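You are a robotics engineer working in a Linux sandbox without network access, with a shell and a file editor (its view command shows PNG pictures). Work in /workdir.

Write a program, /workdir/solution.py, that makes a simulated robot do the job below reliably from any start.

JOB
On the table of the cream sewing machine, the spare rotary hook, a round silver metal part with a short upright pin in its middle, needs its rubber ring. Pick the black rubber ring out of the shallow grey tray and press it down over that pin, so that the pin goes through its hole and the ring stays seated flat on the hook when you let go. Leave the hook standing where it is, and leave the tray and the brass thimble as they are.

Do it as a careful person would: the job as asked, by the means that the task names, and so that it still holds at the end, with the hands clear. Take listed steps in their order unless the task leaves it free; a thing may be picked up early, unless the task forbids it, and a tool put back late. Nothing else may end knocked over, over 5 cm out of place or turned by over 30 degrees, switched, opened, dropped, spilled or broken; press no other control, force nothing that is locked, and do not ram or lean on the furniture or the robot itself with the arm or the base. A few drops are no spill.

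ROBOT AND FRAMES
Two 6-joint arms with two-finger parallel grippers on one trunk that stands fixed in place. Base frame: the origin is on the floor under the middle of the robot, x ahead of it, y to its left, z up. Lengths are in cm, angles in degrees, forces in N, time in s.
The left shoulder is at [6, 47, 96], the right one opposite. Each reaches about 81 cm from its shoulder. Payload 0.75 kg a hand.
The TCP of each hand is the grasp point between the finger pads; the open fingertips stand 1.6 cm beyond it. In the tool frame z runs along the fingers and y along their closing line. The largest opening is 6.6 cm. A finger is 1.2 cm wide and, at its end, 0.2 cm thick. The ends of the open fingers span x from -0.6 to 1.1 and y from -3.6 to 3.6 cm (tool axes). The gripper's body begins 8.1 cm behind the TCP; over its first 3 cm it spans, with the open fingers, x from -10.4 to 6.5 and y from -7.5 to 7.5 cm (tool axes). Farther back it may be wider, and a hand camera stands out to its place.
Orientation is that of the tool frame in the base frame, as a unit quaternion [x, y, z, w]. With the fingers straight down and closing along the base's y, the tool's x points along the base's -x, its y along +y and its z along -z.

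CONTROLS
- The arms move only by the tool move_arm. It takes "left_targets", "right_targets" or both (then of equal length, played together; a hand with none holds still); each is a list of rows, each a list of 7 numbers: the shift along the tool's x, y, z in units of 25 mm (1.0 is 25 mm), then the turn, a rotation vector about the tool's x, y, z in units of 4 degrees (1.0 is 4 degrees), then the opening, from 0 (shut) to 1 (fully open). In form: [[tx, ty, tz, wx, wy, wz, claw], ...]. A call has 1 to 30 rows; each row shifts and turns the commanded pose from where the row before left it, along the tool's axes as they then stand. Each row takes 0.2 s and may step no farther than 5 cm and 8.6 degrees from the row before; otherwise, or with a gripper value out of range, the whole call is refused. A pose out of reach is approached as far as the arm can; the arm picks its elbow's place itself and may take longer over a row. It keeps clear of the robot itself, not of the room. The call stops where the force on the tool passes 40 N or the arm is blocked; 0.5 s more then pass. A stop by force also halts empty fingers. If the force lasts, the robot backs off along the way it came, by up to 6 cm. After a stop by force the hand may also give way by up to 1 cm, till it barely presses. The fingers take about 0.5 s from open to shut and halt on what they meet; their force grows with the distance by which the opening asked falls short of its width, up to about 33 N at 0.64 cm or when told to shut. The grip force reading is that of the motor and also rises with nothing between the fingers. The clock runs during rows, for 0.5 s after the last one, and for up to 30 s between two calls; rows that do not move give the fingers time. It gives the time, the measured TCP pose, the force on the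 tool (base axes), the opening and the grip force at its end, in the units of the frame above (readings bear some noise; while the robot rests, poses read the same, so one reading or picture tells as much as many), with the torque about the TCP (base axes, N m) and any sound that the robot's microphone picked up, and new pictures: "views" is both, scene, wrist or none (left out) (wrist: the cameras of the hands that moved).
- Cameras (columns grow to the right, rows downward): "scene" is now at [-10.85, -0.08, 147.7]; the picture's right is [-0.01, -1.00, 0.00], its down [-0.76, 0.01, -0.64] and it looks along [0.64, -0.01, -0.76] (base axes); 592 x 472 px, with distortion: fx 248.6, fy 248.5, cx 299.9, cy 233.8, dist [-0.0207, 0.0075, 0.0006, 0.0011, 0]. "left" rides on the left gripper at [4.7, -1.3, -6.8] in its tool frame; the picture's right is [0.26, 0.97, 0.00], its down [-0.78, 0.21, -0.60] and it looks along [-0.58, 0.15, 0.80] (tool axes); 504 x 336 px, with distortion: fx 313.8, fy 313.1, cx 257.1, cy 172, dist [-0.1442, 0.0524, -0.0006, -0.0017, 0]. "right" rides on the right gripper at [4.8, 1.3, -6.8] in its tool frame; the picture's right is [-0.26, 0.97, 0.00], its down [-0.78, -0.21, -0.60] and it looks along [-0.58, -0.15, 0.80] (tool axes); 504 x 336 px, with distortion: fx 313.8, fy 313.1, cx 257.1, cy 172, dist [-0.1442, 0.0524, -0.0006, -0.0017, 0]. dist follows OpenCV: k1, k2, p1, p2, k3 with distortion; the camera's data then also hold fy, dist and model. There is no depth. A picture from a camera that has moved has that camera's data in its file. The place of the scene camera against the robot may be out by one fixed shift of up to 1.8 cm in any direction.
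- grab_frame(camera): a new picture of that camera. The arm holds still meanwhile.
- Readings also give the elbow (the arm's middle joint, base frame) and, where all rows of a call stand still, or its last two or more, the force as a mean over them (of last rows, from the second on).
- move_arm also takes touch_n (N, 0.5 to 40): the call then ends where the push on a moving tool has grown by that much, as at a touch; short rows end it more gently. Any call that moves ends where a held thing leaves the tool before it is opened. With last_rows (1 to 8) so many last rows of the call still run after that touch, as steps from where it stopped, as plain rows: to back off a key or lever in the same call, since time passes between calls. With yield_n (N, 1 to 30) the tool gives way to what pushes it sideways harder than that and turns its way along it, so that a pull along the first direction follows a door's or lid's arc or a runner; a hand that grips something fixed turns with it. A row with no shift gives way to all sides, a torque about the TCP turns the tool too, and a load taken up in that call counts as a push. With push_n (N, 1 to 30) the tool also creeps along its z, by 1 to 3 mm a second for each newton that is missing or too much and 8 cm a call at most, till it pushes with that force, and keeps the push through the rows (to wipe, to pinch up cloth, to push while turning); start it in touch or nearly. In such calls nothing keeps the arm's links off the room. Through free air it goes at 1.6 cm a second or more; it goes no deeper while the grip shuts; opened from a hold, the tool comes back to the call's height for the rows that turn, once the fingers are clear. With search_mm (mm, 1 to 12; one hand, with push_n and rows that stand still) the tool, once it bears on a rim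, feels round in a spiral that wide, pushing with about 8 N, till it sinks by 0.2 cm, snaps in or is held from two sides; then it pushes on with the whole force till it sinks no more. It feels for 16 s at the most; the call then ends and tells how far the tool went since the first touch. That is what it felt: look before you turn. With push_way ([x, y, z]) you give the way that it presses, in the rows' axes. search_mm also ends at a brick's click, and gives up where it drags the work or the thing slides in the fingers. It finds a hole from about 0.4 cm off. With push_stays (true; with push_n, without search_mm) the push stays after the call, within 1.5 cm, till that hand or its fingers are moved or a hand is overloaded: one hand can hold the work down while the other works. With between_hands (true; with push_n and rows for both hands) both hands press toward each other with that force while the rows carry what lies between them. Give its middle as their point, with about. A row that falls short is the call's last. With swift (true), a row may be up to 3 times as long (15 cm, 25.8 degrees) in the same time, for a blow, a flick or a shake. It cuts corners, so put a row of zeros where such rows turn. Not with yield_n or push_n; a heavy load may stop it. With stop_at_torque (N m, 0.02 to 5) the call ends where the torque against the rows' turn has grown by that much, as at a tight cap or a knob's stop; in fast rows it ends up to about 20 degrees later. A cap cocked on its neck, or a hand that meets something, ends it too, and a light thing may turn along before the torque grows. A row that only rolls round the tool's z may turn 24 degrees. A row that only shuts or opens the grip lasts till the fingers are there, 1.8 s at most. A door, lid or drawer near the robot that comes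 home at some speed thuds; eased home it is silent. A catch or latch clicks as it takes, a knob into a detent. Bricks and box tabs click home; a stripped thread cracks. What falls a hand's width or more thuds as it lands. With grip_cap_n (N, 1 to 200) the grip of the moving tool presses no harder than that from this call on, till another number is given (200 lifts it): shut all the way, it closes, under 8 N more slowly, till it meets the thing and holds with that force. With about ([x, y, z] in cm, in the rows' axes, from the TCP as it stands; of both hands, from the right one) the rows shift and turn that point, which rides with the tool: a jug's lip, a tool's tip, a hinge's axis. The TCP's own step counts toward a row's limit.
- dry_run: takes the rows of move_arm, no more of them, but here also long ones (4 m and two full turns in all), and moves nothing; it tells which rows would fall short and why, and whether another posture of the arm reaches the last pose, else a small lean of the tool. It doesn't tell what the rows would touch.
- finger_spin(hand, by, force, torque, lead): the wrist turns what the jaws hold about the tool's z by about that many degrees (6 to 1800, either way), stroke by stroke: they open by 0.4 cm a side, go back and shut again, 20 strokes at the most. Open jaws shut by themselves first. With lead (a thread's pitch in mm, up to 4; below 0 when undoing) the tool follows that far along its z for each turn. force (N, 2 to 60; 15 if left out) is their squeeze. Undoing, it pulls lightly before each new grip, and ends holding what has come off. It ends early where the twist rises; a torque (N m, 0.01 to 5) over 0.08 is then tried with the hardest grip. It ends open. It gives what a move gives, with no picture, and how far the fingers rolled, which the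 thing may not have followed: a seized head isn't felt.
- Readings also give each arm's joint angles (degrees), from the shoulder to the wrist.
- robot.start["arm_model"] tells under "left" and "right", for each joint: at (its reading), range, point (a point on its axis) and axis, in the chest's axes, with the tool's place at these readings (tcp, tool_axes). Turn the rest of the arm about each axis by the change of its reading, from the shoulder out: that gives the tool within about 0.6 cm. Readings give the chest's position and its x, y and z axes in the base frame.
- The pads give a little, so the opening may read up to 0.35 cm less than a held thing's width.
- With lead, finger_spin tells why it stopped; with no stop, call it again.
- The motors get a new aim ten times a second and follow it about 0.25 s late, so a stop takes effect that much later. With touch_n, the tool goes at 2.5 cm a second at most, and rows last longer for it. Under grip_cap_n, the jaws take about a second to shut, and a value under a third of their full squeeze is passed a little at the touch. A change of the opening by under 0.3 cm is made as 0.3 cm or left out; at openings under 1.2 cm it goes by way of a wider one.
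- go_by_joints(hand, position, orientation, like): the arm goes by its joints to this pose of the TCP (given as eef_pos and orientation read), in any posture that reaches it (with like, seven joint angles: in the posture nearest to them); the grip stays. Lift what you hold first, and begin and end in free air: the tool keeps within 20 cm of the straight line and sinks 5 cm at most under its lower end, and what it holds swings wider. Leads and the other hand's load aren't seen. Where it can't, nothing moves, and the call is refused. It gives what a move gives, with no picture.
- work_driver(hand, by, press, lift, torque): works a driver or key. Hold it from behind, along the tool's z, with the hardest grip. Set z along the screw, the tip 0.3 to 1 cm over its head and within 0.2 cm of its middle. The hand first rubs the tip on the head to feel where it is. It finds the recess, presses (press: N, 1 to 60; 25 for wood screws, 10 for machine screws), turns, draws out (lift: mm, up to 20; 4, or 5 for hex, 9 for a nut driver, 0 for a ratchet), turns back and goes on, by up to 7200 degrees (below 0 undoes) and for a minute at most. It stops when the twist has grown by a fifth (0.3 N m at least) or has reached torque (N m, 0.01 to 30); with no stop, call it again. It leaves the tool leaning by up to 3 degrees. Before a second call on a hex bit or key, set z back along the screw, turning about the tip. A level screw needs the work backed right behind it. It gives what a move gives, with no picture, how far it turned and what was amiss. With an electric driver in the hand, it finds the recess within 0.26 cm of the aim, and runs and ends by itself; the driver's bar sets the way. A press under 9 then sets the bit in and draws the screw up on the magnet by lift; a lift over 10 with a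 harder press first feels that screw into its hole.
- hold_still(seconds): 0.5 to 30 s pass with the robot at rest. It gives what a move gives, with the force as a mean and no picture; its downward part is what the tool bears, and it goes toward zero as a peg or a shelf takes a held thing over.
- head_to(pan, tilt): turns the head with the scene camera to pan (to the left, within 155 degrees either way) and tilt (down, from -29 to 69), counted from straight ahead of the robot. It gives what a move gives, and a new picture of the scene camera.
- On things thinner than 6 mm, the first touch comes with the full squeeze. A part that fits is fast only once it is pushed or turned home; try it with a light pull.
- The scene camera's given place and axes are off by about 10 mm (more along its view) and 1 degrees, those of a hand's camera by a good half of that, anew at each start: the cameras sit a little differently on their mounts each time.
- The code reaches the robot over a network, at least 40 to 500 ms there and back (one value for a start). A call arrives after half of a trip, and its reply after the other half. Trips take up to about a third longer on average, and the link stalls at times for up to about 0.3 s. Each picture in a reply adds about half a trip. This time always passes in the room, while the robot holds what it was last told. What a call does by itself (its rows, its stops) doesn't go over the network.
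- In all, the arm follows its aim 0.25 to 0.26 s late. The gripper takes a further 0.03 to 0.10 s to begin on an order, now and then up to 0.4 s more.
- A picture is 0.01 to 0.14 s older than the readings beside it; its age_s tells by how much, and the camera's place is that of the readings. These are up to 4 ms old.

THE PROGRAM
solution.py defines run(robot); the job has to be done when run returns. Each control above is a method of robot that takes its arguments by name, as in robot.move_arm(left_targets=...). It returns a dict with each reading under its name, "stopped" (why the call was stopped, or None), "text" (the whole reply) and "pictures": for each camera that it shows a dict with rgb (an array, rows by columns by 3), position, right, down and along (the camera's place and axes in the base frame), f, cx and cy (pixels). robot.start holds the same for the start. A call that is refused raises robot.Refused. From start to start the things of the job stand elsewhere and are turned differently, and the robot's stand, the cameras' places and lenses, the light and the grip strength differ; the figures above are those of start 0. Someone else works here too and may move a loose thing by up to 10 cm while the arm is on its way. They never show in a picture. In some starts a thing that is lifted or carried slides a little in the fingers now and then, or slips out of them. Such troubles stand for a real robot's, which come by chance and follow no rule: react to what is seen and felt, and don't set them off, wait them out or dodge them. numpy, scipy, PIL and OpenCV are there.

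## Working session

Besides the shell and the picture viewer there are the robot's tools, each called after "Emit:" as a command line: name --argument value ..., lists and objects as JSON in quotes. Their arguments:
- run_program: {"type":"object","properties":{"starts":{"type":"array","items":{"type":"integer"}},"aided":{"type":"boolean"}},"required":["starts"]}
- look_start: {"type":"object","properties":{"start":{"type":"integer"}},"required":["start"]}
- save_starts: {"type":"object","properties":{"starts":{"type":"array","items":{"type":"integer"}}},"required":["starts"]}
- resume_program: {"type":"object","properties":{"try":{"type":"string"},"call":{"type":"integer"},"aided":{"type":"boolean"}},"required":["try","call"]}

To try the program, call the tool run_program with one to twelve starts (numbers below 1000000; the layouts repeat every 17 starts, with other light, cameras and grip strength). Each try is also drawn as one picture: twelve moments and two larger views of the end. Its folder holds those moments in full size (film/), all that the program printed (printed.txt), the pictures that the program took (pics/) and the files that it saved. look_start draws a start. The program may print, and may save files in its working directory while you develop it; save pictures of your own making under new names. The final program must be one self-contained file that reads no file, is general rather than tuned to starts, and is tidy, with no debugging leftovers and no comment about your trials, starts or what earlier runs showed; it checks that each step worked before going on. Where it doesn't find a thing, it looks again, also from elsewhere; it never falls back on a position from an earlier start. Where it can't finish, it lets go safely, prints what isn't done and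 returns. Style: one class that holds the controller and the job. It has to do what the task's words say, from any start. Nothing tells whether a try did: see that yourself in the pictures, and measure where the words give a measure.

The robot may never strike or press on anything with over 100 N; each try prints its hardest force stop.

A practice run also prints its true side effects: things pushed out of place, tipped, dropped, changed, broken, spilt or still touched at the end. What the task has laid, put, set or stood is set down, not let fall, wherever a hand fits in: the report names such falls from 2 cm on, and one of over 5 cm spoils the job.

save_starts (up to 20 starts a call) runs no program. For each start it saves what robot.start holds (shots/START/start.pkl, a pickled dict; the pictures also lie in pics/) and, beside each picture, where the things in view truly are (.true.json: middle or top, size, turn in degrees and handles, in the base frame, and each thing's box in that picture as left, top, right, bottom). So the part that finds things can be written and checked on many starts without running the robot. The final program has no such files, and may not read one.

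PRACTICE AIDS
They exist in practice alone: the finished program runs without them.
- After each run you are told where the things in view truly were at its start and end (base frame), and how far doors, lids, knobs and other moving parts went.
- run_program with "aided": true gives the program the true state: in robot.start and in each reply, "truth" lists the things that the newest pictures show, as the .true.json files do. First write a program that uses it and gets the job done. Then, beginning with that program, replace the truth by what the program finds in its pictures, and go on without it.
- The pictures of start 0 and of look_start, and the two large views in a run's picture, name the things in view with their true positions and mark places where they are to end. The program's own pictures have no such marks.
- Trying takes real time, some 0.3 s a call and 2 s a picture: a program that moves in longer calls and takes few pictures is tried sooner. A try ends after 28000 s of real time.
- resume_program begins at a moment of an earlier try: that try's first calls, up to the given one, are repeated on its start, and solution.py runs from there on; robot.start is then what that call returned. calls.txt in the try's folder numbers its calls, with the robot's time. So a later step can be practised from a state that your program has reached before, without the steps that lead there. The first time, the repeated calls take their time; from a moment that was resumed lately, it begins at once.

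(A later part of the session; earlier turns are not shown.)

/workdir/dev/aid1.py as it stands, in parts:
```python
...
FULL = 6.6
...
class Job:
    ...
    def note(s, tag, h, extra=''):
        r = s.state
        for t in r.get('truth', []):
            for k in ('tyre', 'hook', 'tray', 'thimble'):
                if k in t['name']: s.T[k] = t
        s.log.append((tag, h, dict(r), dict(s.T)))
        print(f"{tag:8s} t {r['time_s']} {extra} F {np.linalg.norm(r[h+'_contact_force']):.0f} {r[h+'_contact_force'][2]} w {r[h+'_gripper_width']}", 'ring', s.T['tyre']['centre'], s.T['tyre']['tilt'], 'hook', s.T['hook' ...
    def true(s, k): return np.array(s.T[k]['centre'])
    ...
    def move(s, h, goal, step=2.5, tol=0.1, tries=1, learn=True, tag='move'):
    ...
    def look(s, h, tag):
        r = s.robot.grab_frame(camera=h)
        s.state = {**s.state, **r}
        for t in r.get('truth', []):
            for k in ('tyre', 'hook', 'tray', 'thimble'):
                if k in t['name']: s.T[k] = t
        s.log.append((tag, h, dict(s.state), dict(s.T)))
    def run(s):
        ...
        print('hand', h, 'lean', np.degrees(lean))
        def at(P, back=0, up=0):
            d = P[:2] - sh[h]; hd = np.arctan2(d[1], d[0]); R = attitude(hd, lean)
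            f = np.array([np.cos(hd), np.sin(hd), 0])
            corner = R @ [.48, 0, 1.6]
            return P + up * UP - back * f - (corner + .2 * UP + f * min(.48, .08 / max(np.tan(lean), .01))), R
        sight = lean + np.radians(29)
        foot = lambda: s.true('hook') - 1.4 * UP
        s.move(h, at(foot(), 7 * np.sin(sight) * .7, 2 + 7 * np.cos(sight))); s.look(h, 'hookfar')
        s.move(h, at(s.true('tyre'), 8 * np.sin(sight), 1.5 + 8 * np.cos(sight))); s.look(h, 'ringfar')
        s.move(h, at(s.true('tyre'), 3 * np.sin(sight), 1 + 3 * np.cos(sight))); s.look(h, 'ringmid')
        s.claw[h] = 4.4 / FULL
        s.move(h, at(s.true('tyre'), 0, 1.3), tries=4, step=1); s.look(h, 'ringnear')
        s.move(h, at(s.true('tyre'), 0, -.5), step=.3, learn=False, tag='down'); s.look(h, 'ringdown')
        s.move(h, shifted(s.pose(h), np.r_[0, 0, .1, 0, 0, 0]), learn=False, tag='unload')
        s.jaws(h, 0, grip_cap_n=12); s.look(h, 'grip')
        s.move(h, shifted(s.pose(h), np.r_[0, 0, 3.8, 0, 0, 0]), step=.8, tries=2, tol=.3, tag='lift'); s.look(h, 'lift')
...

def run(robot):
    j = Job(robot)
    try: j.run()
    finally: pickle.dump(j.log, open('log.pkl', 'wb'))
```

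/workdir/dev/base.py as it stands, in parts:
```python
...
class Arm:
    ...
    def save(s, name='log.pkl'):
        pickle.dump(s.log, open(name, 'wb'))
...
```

Emit:
run_program --starts '[13,1]' --aided true

```text
start 13: the program ran to its end; ended at 32 s after 22 calls; force stops 0; side effects: none; picture: runs/008_start13/film.png
truly, at the start (base frame, cm): new winder tyre middle [54.0, 2.2, 73.7], turned -90.0 degrees; new rotary hook middle [36.0, -7.4, 74.4], turned -24.0 degrees; new thimble middle [47.0, -13.8, 74.0], turned -90.0 degrees; label tray middle [54.0, 2.2, 73.5], turned 0.0 degrees; coverstitch machine foot lifter middle [69.9, -6.3, 92.2], turned to 70.0 degrees (shut 0.0, open 70.0); coverstitch machine needle bar middle [72.0, -15.0, 88.6], slid to 0.0 (shut 0.0, open 2.4); coverstitch machine presser foot middle [72.0, -13.5, 86.3], slid to 1.2 (shut 0.0, open 1.2); coverstitch machine first tension knob middle [81.0, -19.1, 100.5], turned to 90.0 degrees (shut 0.0, open 180.0)
truly, at the end (base frame, cm): new winder tyre middle [53.9, 2.3, 73.7], turned -89.0 degrees; new rotary hook middle [36.0, -7.4, 74.4], turned -24.0 degrees; label tray middle [53.6, 1.8, 73.5], turned 0.0 degrees; new thimble middle [47.0, -13.8, 74.0], turned -90.0 degrees; coverstitch machine foot lifter middle [69.9, -6.3, 92.2], turned to 70.0 degrees (shut 0.0, open 70.0); coverstitch machine presser foot middle [72.0, -13.5, 86.3], slid to 1.2 (shut 0.0, open 1.2); coverstitch machine needle bar middle [72.0, -15.0, 88.6], slid to 0.0 (shut 0.0, open 2.4); coverstitch machine looper cover middle [84.0, -22.2, 77.2], turned to 0.0 degrees (shut 0.0, open 85.0); coverstitch machine first tension knob middle [81.0, -19.1, 100.5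], turned to 90.0 degrees (shut 0.0, open 180.0)
truly, parts that move: coverstitch machine foot lifter turns from 0 (shut) to 70 (open) degrees: 70 at the start, 70 to 70 on the way, 70 at the end; coverstitch machine needle bar slides from 0 (shut) to 24 (open) mm: 0 at the start, 0 to 0 on the way, 0 at the end; coverstitch machine presser foot slides from 0 (shut) to 12 (open) mm: 12 at the start, 12 to 12 on the way, 12 at the end; coverstitch machine first tension knob turns from 0 (shut) to 180 (open) degrees: 90 at the start, 90 to 90 on the way, 90 at the end; coverstitch machine feed dog slides from -6 (shut) to 6 (open) mm: 0 at the start, 0 to 0 on the way, 0 at the end; coverstitch machine looper cover turns from 0 (shut) to 85 (open) degrees: 0 at the start, 0 to 0 on the way, 0 at the end
start    t 0.0  F 1 0.5 w 6.6 ring [54.0, 2.2, 73.7] 0 hook [36.0, -7.4] tray [54.0, 2.2] 
move     t 2.3 err [-0.05  0.04  0.39] 0.9 lag [ 0.04 -1.    0.25 -0.18 -0.03 -0.12] F 19 2.5 w 6.6 ring [54.0, 2.2, 73.7] 0 hook [36.0, -7.4] tray [54.0, 2.2] 
move     t 4.7 err [-0.11  0.06  0.4 ] 0.5 lag [ 0.02 -1.26  0.61  0.29 -0.42 -0.38] F 19 3.7 w 6.6 ring [54.0, 2.2, 73.7] 0 hook [36.0, -7.4] tray [54.0, 2.2] 
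move     t 7.4 err [-0.06 -0.03  0.2 ] 0.8 lag [ 0.04 -0.59  0.4  -0.09 -0.23 -0.07] F 14 5.7 w 6.6 ring [54.0, 2.2, 73.7] 0 hook [36.0, -7.4] tray [54.0, 2.2] 
hand left lean 28.05386359467045
move     t 10.9 err [0.1  0.04 0.26] 0.4 lag [ 0.21  0.61 -0.26  0.31 -0.66 -0.39] F 18 4.7 w 6.6 ring [54.0, 2.2, 73.7] 0 hook [36.0, -7.4] tray [54.0, 2.2] 
move     t 14.1 err [-0.24 -0.03 -0.02] 0.2 lag [-0.16  0.82 -0.66 -0.16  0.34  0.12] F 22 3.6 w 6.6 ring [54.0, 2.2, 73.7] 0 hook [36.0, -7.4] tray [54.0, 2.2] 
move     t 16.3 err [-0.07 -0.01 -0.15] 0.3 lag [-0.2   0.6  -0.44 -0.19  0.01 -0.3 ] F 26 4.8 w 6.6 ring [54.0, 2.2, 73.7] 0 hook [36.0, -7.4] tray [54.0, 2.2] 
move     t 18.5 err [-0.04  0.03 -0.06] 0.2 lag [-0.24  0.61 -0.55 -0.    0.03 -0.14] F 30 4.8 w 4.39 ring [54.0, 2.2, 73.7] 0 hook [36.0, -7.4] tray [54.0, 2.2] 
down     t 21.2 err [ 0.4  -0.24  0.72] 0.9 lag [-0.19  0.84  0.2   0.24 -0.74 -0.28] F 28 9.5 w 4.41 ring [54.1, 2.0, 73.7] 2 hook [36.0, -7.4] tray [54.1, 2.0] 
unload   t 23.0 err [ 0.02  0.   -0.1 ] 0.1 lag [-0.17 -1.16  0.37 -0.06  0.06 -0.11] F 2 -1.5 w 4.39 ring [54.2, 2.0, 73.8] 4 hook [36.0, -7.4] tray [54.1, 2.0] 
jaws     t 27.1  F 11 -0.9 w 0.07 ring [54.0, 2.1, 74.1] 19 hook [36.0, -7.4] tray [53.7, 1.7] 
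lift     t 29.7 err [-0.31  0.31 -1.55] 1.8 lag [ 0.04 -2.61  0.65 -0.13 -0.74  0.18] F 11 -9.2 w 0.0 ring [53.9, 2.3, 73.7] 0 hook [36.0, -7.4] tray [53.6, 1.8] 
lift     t 31.5 err [ 0.08 -0.17  0.35] 0.4 lag [ 0.16 -2.5   0.65 -0.07 -0.85 -0.23] F 17 -9.0 w 0.0 ring [53.9, 2.3, 73.7] 0 hook [36.0, -7.4] tray [53.6, 1.8]

start 1: the program ran to its end; ended at 26 s after 22 calls; force stops 0; side effects: none; picture: runs/008_start1/film.png
truly, at the start (base frame, cm): new winder tyre middle [39.0, 5.0, 73.7], turned -90.0 degrees; new rotary hook middle [28.5, 17.0, 74.4], turned 95.0 degrees; new thimble middle [32.0, -11.0, 74.0], turned -90.0 degrees; label tray middle [39.0, 5.0, 73.5], turned 0.0 degrees; coverstitch machine foot lifter middle [59.9, 3.7, 92.2], turned to 70.0 degrees (shut 0.0, open 70.0); coverstitch machine needle bar middle [62.0, -5.0, 88.6], slid to 0.0 (shut 0.0, open 2.4); coverstitch machine presser foot middle [62.0, -3.5, 86.3], slid to 1.2 (shut 0.0, open 1.2)
truly, at the end (base frame, cm): new winder tyre middle [40.1, 4.7, 73.7], turned -93.0 degrees; new rotary hook middle [28.5, 17.0, 74.4], turned 95.0 degrees; label tray middle [39.0, 5.0, 73.5], turned 0.0 degrees; new thimble middle [32.0, -11.0, 74.0], turned -90.0 degrees; coverstitch machine foot lifter middle [59.9, 3.7, 92.2], turned to 70.0 degrees (shut 0.0, open 70.0); coverstitch machine presser foot middle [62.0, -3.5, 86.3], slid to 1.2 (shut 0.0, open 1.2); coverstitch machine needle bar middle [62.0, -5.0, 88.6], slid to 0.0 (shut 0.0, open 2.4); coverstitch machine looper cover middle [74.0, -12.2, 77.2], turned to 0.0 degrees (shut 0.0, open 85.0); coverstitch machine first tension knob middle [71.0, -9.1, 100.5], turned to 90.0 degrees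 (shut 0.0, open 180.0)
truly, parts that move: coverstitch machine foot lifter turns from 0 (shut) to 70 (open) degrees: 70 at the start, 70 to 70 on the way, 70 at the end; coverstitch machine needle bar slides from 0 (shut) to 24 (open) mm: 0 at the start, 0 to 0 on the way, 0 at the end; coverstitch machine presser foot slides from 0 (shut) to 12 (open) mm: 12 at the start, 12 to 12 on the way, 12 at the end; coverstitch machine feed dog slides from -6 (shut) to 6 (open) mm: 0 at the start, 0 to 0 on the way, 0 at the end; coverstitch machine looper cover turns from 0 (shut) to 85 (open) degrees: 0 at the start, 0 to 0 on the way, 0 at the end; coverstitch machine first tension knob turns from 0 (shut) to 180 (open) degrees: 90 at the start, 90 to 90 on the way, 90 at the end
start    t 0.0  F 0 0.1 w 6.61 ring [39.0, 5.0, 73.7] 0 hook [28.5, 17.0] tray [39.0, 5.0] 
move     t 2.2 err [-0.13 -0.05 -0.02] 0.5 lag [-0.22  0.35  0.5   0.68 -0.37 -0.79] F 8 7.3 w 6.61 ring [39.0, 5.0, 73.7] 0 hook [28.5, 17.0] tray [39.0, 5.0] 
move     t 4.4 err [-0.18 -0.16  0.37] 1.1 lag [-0.17 -0.46 -0.43 -0.43  0.44 -0.14] F 18 2.9 w 6.61 ring [39.0, 5.0, 73.7] 0 hook [28.5, 17.0] tray [39.0, 5.0] 
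move     t 6.5 err [ 0.01 -0.05  0.02] 0.7 lag [ 0.43 -0.18 -0.22 -0.41  0.25  0.48] F 15 5.4 w 6.61 ring [39.0, 5.0, 73.7] 0 hook [28.5, 17.0] tray [39.0, 5.0] 
hand left lean 0.0
move     t 8.9 err [0.27 0.31 0.01] 1.1 lag [ 0.13  0.63  0.04  1.    0.11 -1.11] F 8 6.1 w 6.61 ring [39.0, 5.0, 73.7] 0 hook [28.5, 17.0] tray [39.0, 5.0] 
move     t 11.2 err [-0.23  0.39 -0.23] 0.3 lag [-0.09  1.1  -1.86  0.57  0.93  0.13] F 20 0.2 w 6.61 ring [39.0, 5.0, 73.7] 0 hook [28.5, 17.0] tray [39.0, 5.0] 
move     t 12.9 err [ 0.51 -0.1  -0.14] 1.1 lag [ 0.3   0.39 -0.77  0.57 -0.11 -0.23] F 19 3.9 w 6.61 ring [39.0, 5.0, 73.7] 0 hook [28.5, 17.0] tray [39.0, 5.0] 
move     t 14.7 err [-0.04  0.01  0.06] 0.5 lag [ 0.14  0.31 -0.48  0.97  0.1  -0.35] F 25 3.3 w 4.39 ring [39.0, 5.0, 73.7] 0 hook [28.5, 17.0] tray [39.0, 5.0] 
down     t 17.2 err [-0.01  0.05  0.26] 0.5 lag [-0.01  0.47  0.28  0.8  -0.81 -0.46] F 16 8.4 w 4.39 ring [39.1, 4.8, 73.7] 0 hook [28.5, 17.0] tray [39.1, 4.8] 
unload   t 18.5 err [-0.27  0.32 -0.04] 1.2 lag [ 0.01 -1.88  0.09  0.68 -0.27 -0.16] F 10 -6.6 w 4.39 ring [39.0, 5.0, 73.7] 0 hook [28.5, 17.0] tray [39.0, 5.0] 
jaws     t 21.9  F 7 -5.5 w 0.0 ring [40.1, 4.7, 73.7] 0 hook [28.5, 17.0] tray [39.0, 5.0] 
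lift     t 24.1 err [-0.06  0.31 -0.34] 1.0 lag [ 0.15 -2.32 -0.21  0.51  0.16  0.04] F 9 -8.3 w 0.0 ring [40.1, 4.7, 73.7] 0 hook [28.5, 17.0] tray [39.0, 5.0] 
lift     t 25.3 err [-0.03  0.07  0.1 ] 0.5 lag [ 0.27 -2.33  0.27  0.65 -0.68  0.05] F 9 -5.4 w 0.0 ring [40.1, 4.7, 73.7] 0 hook [28.5, 17.0] tray [39.0, 5.0]
```

```bash
cd /workdir && cat > dev/sheet.py <<'E'
import sys, pickle, numpy as np
from PIL import Image, ImageDraw
# cols scale gamma tags(comma or all) runs...
cols=int(sys.argv[1]); sc=float(sys.argv[2]); g=float(sys.argv[3]); tags=sys.argv[4].split(','); ims=[]
for d in sys.argv[5:]:
    for tag,h,r,T in pickle.load(open(d+'/log.pkl','rb')):
        if (tags==['all'] or tag in tags) and tag!='start' and h in r['pictures']:
            i=Image.fromarray(((r['pictures'][h]['rgb']/255.)**g*255).astype('uint8')); i=i.resize((int(i.width*sc),int(i.height*sc)),Image.BICUBIC)
            ImageDraw.Draw(i).text((3,3),f'{d[5:]} {tag} {h}',fill=(255,0,0)); ims.append(i)
w,h=ims[0].size
W=Image.new('RGB',(w*cols,h*((len(ims)+cols-1)//cols)))
for k,i in enumerate(ims): W.paste(i,(w*(k%cols),h*(k//cols)))
W.save('/tmp/a.png')
E
python3 dev/sheet.py 4 0.85 0.7 all runs/008_start13 runs/008_start1
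```

```text
(no output)
```

View /tmp/a.png

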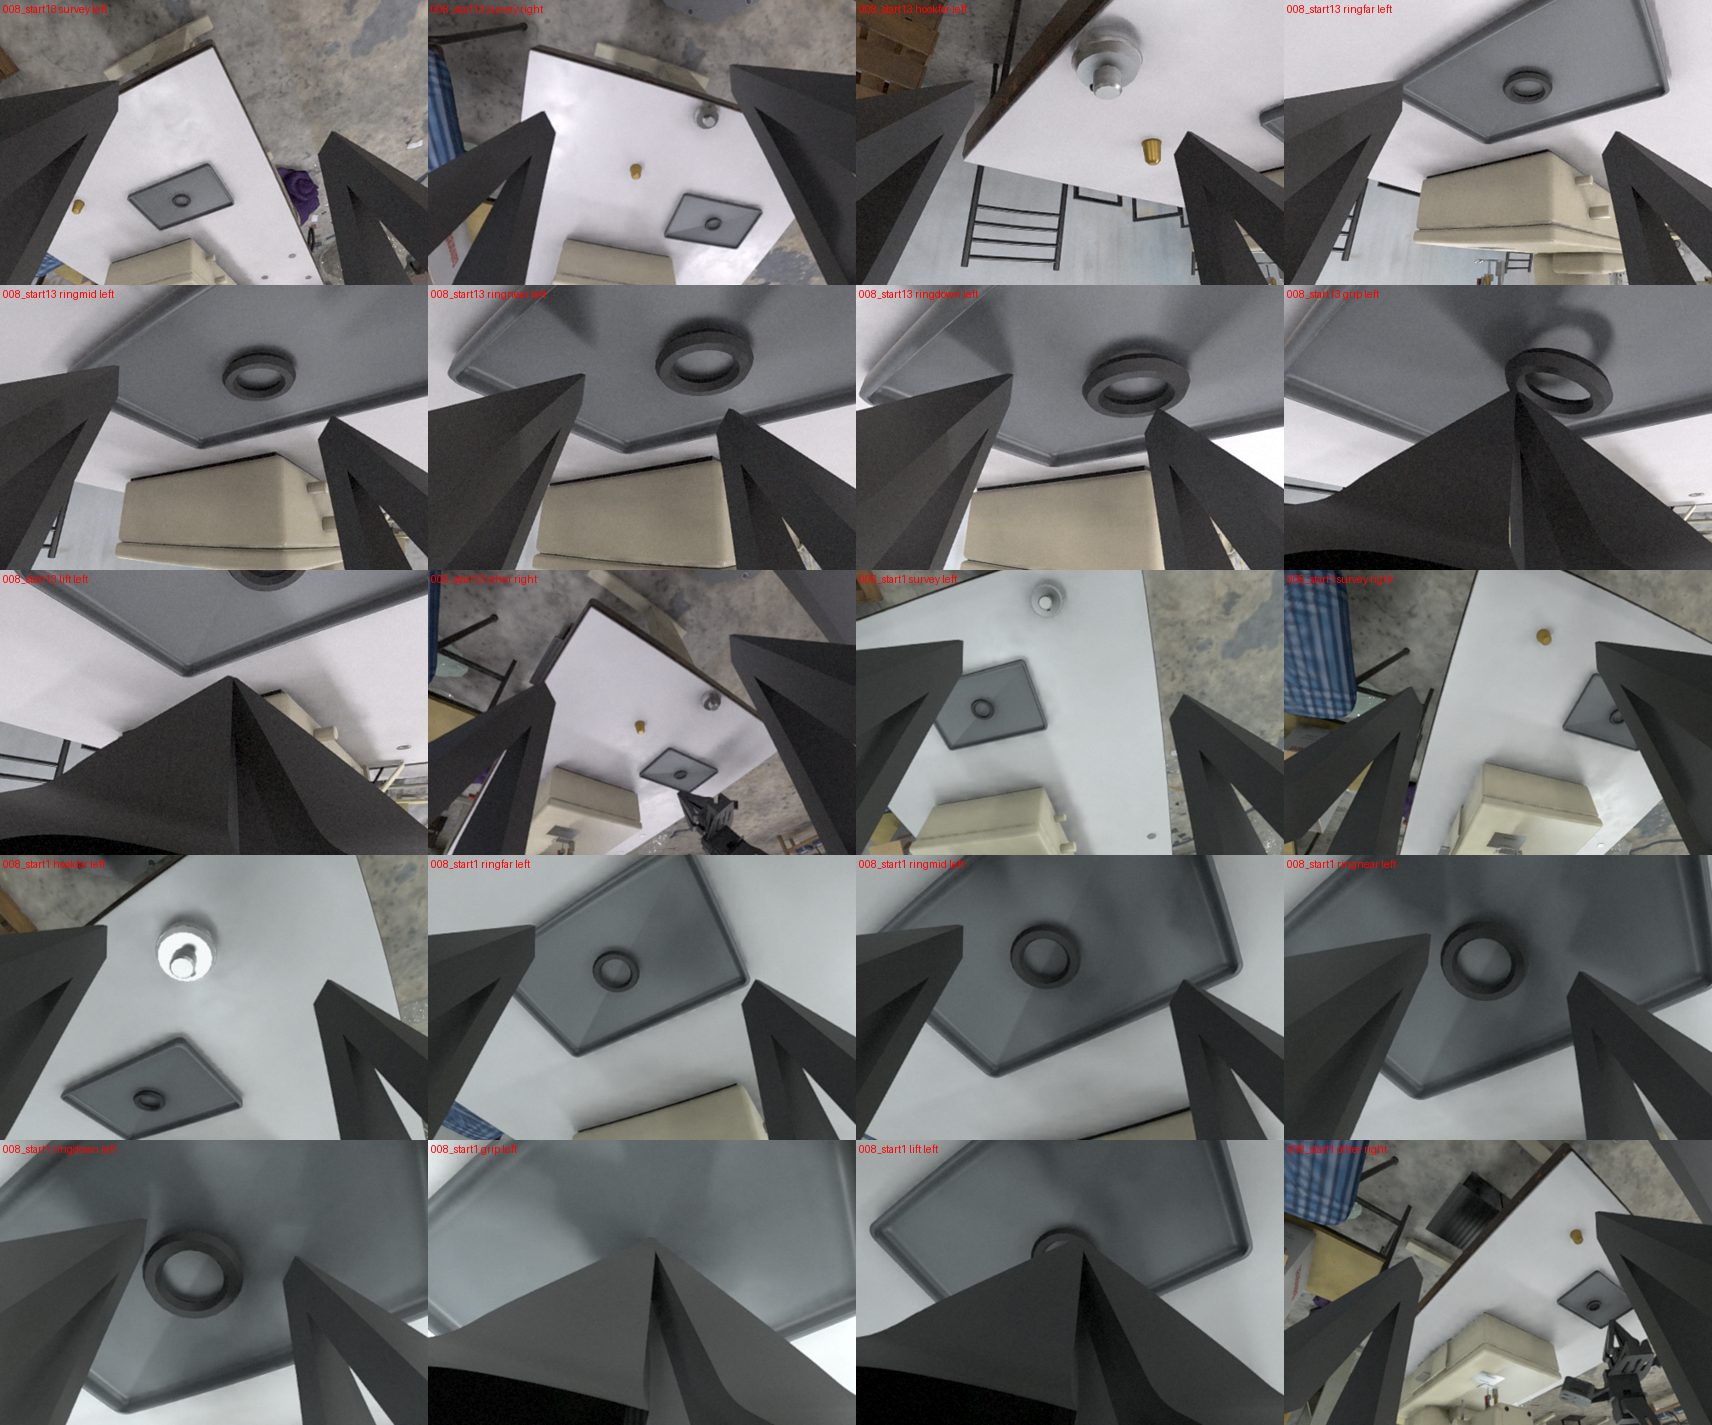

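```bash
cd /workdir && python3 - <<'E'
s=open('dev/aid1.py').read()
a=s.index("        s.move(h, at(foot(), 7 * np.sin(sight) * .7")
b=s.index("def run(robot):")
s=s[:a]+'''        s.move(h, at(foot(), 7 * np.sin(sight) * .9, 2 + 7 * np.cos(sight))); s.look(h, 'hookfar')
        s.claw[h] = 3.6 / FULL
        s.move(h, at(foot(), 1, 4.6)); s.look(h, 'hooknear')
        s.claw[h] = 1
        s.move(h, at(foot(), 1, 9))
        s.move(h, at(s.true('tyre'), 8 * np.sin(sight), 1.5 + 8 * np.cos(sight))); s.look(h, 'ringfar')
        s.move(h, at(s.true('tyre'), 3 * np.sin(sight), 1 + 3 * np.cos(sight))); s.look(h, 'ringmid')
        s.move(h, at(s.true('tyre'), 0, 1.8), step=1); s.look(h, 'ringnear')
        print('maxF', max(np.linalg.norm(l[2][h+'_contact_force']) for l in s.log), [l[2]['stopped'] for l in s.log if l[2]['stopped']])

'''+s[b:]
s=s.replace('        print(f"{tag:8s}','        if 0: print(f"{tag:8s}')
open('dev/aid2.py','w').write(s)
E
cp dev/aid2.py solution.py
```

```text
(no output)
```

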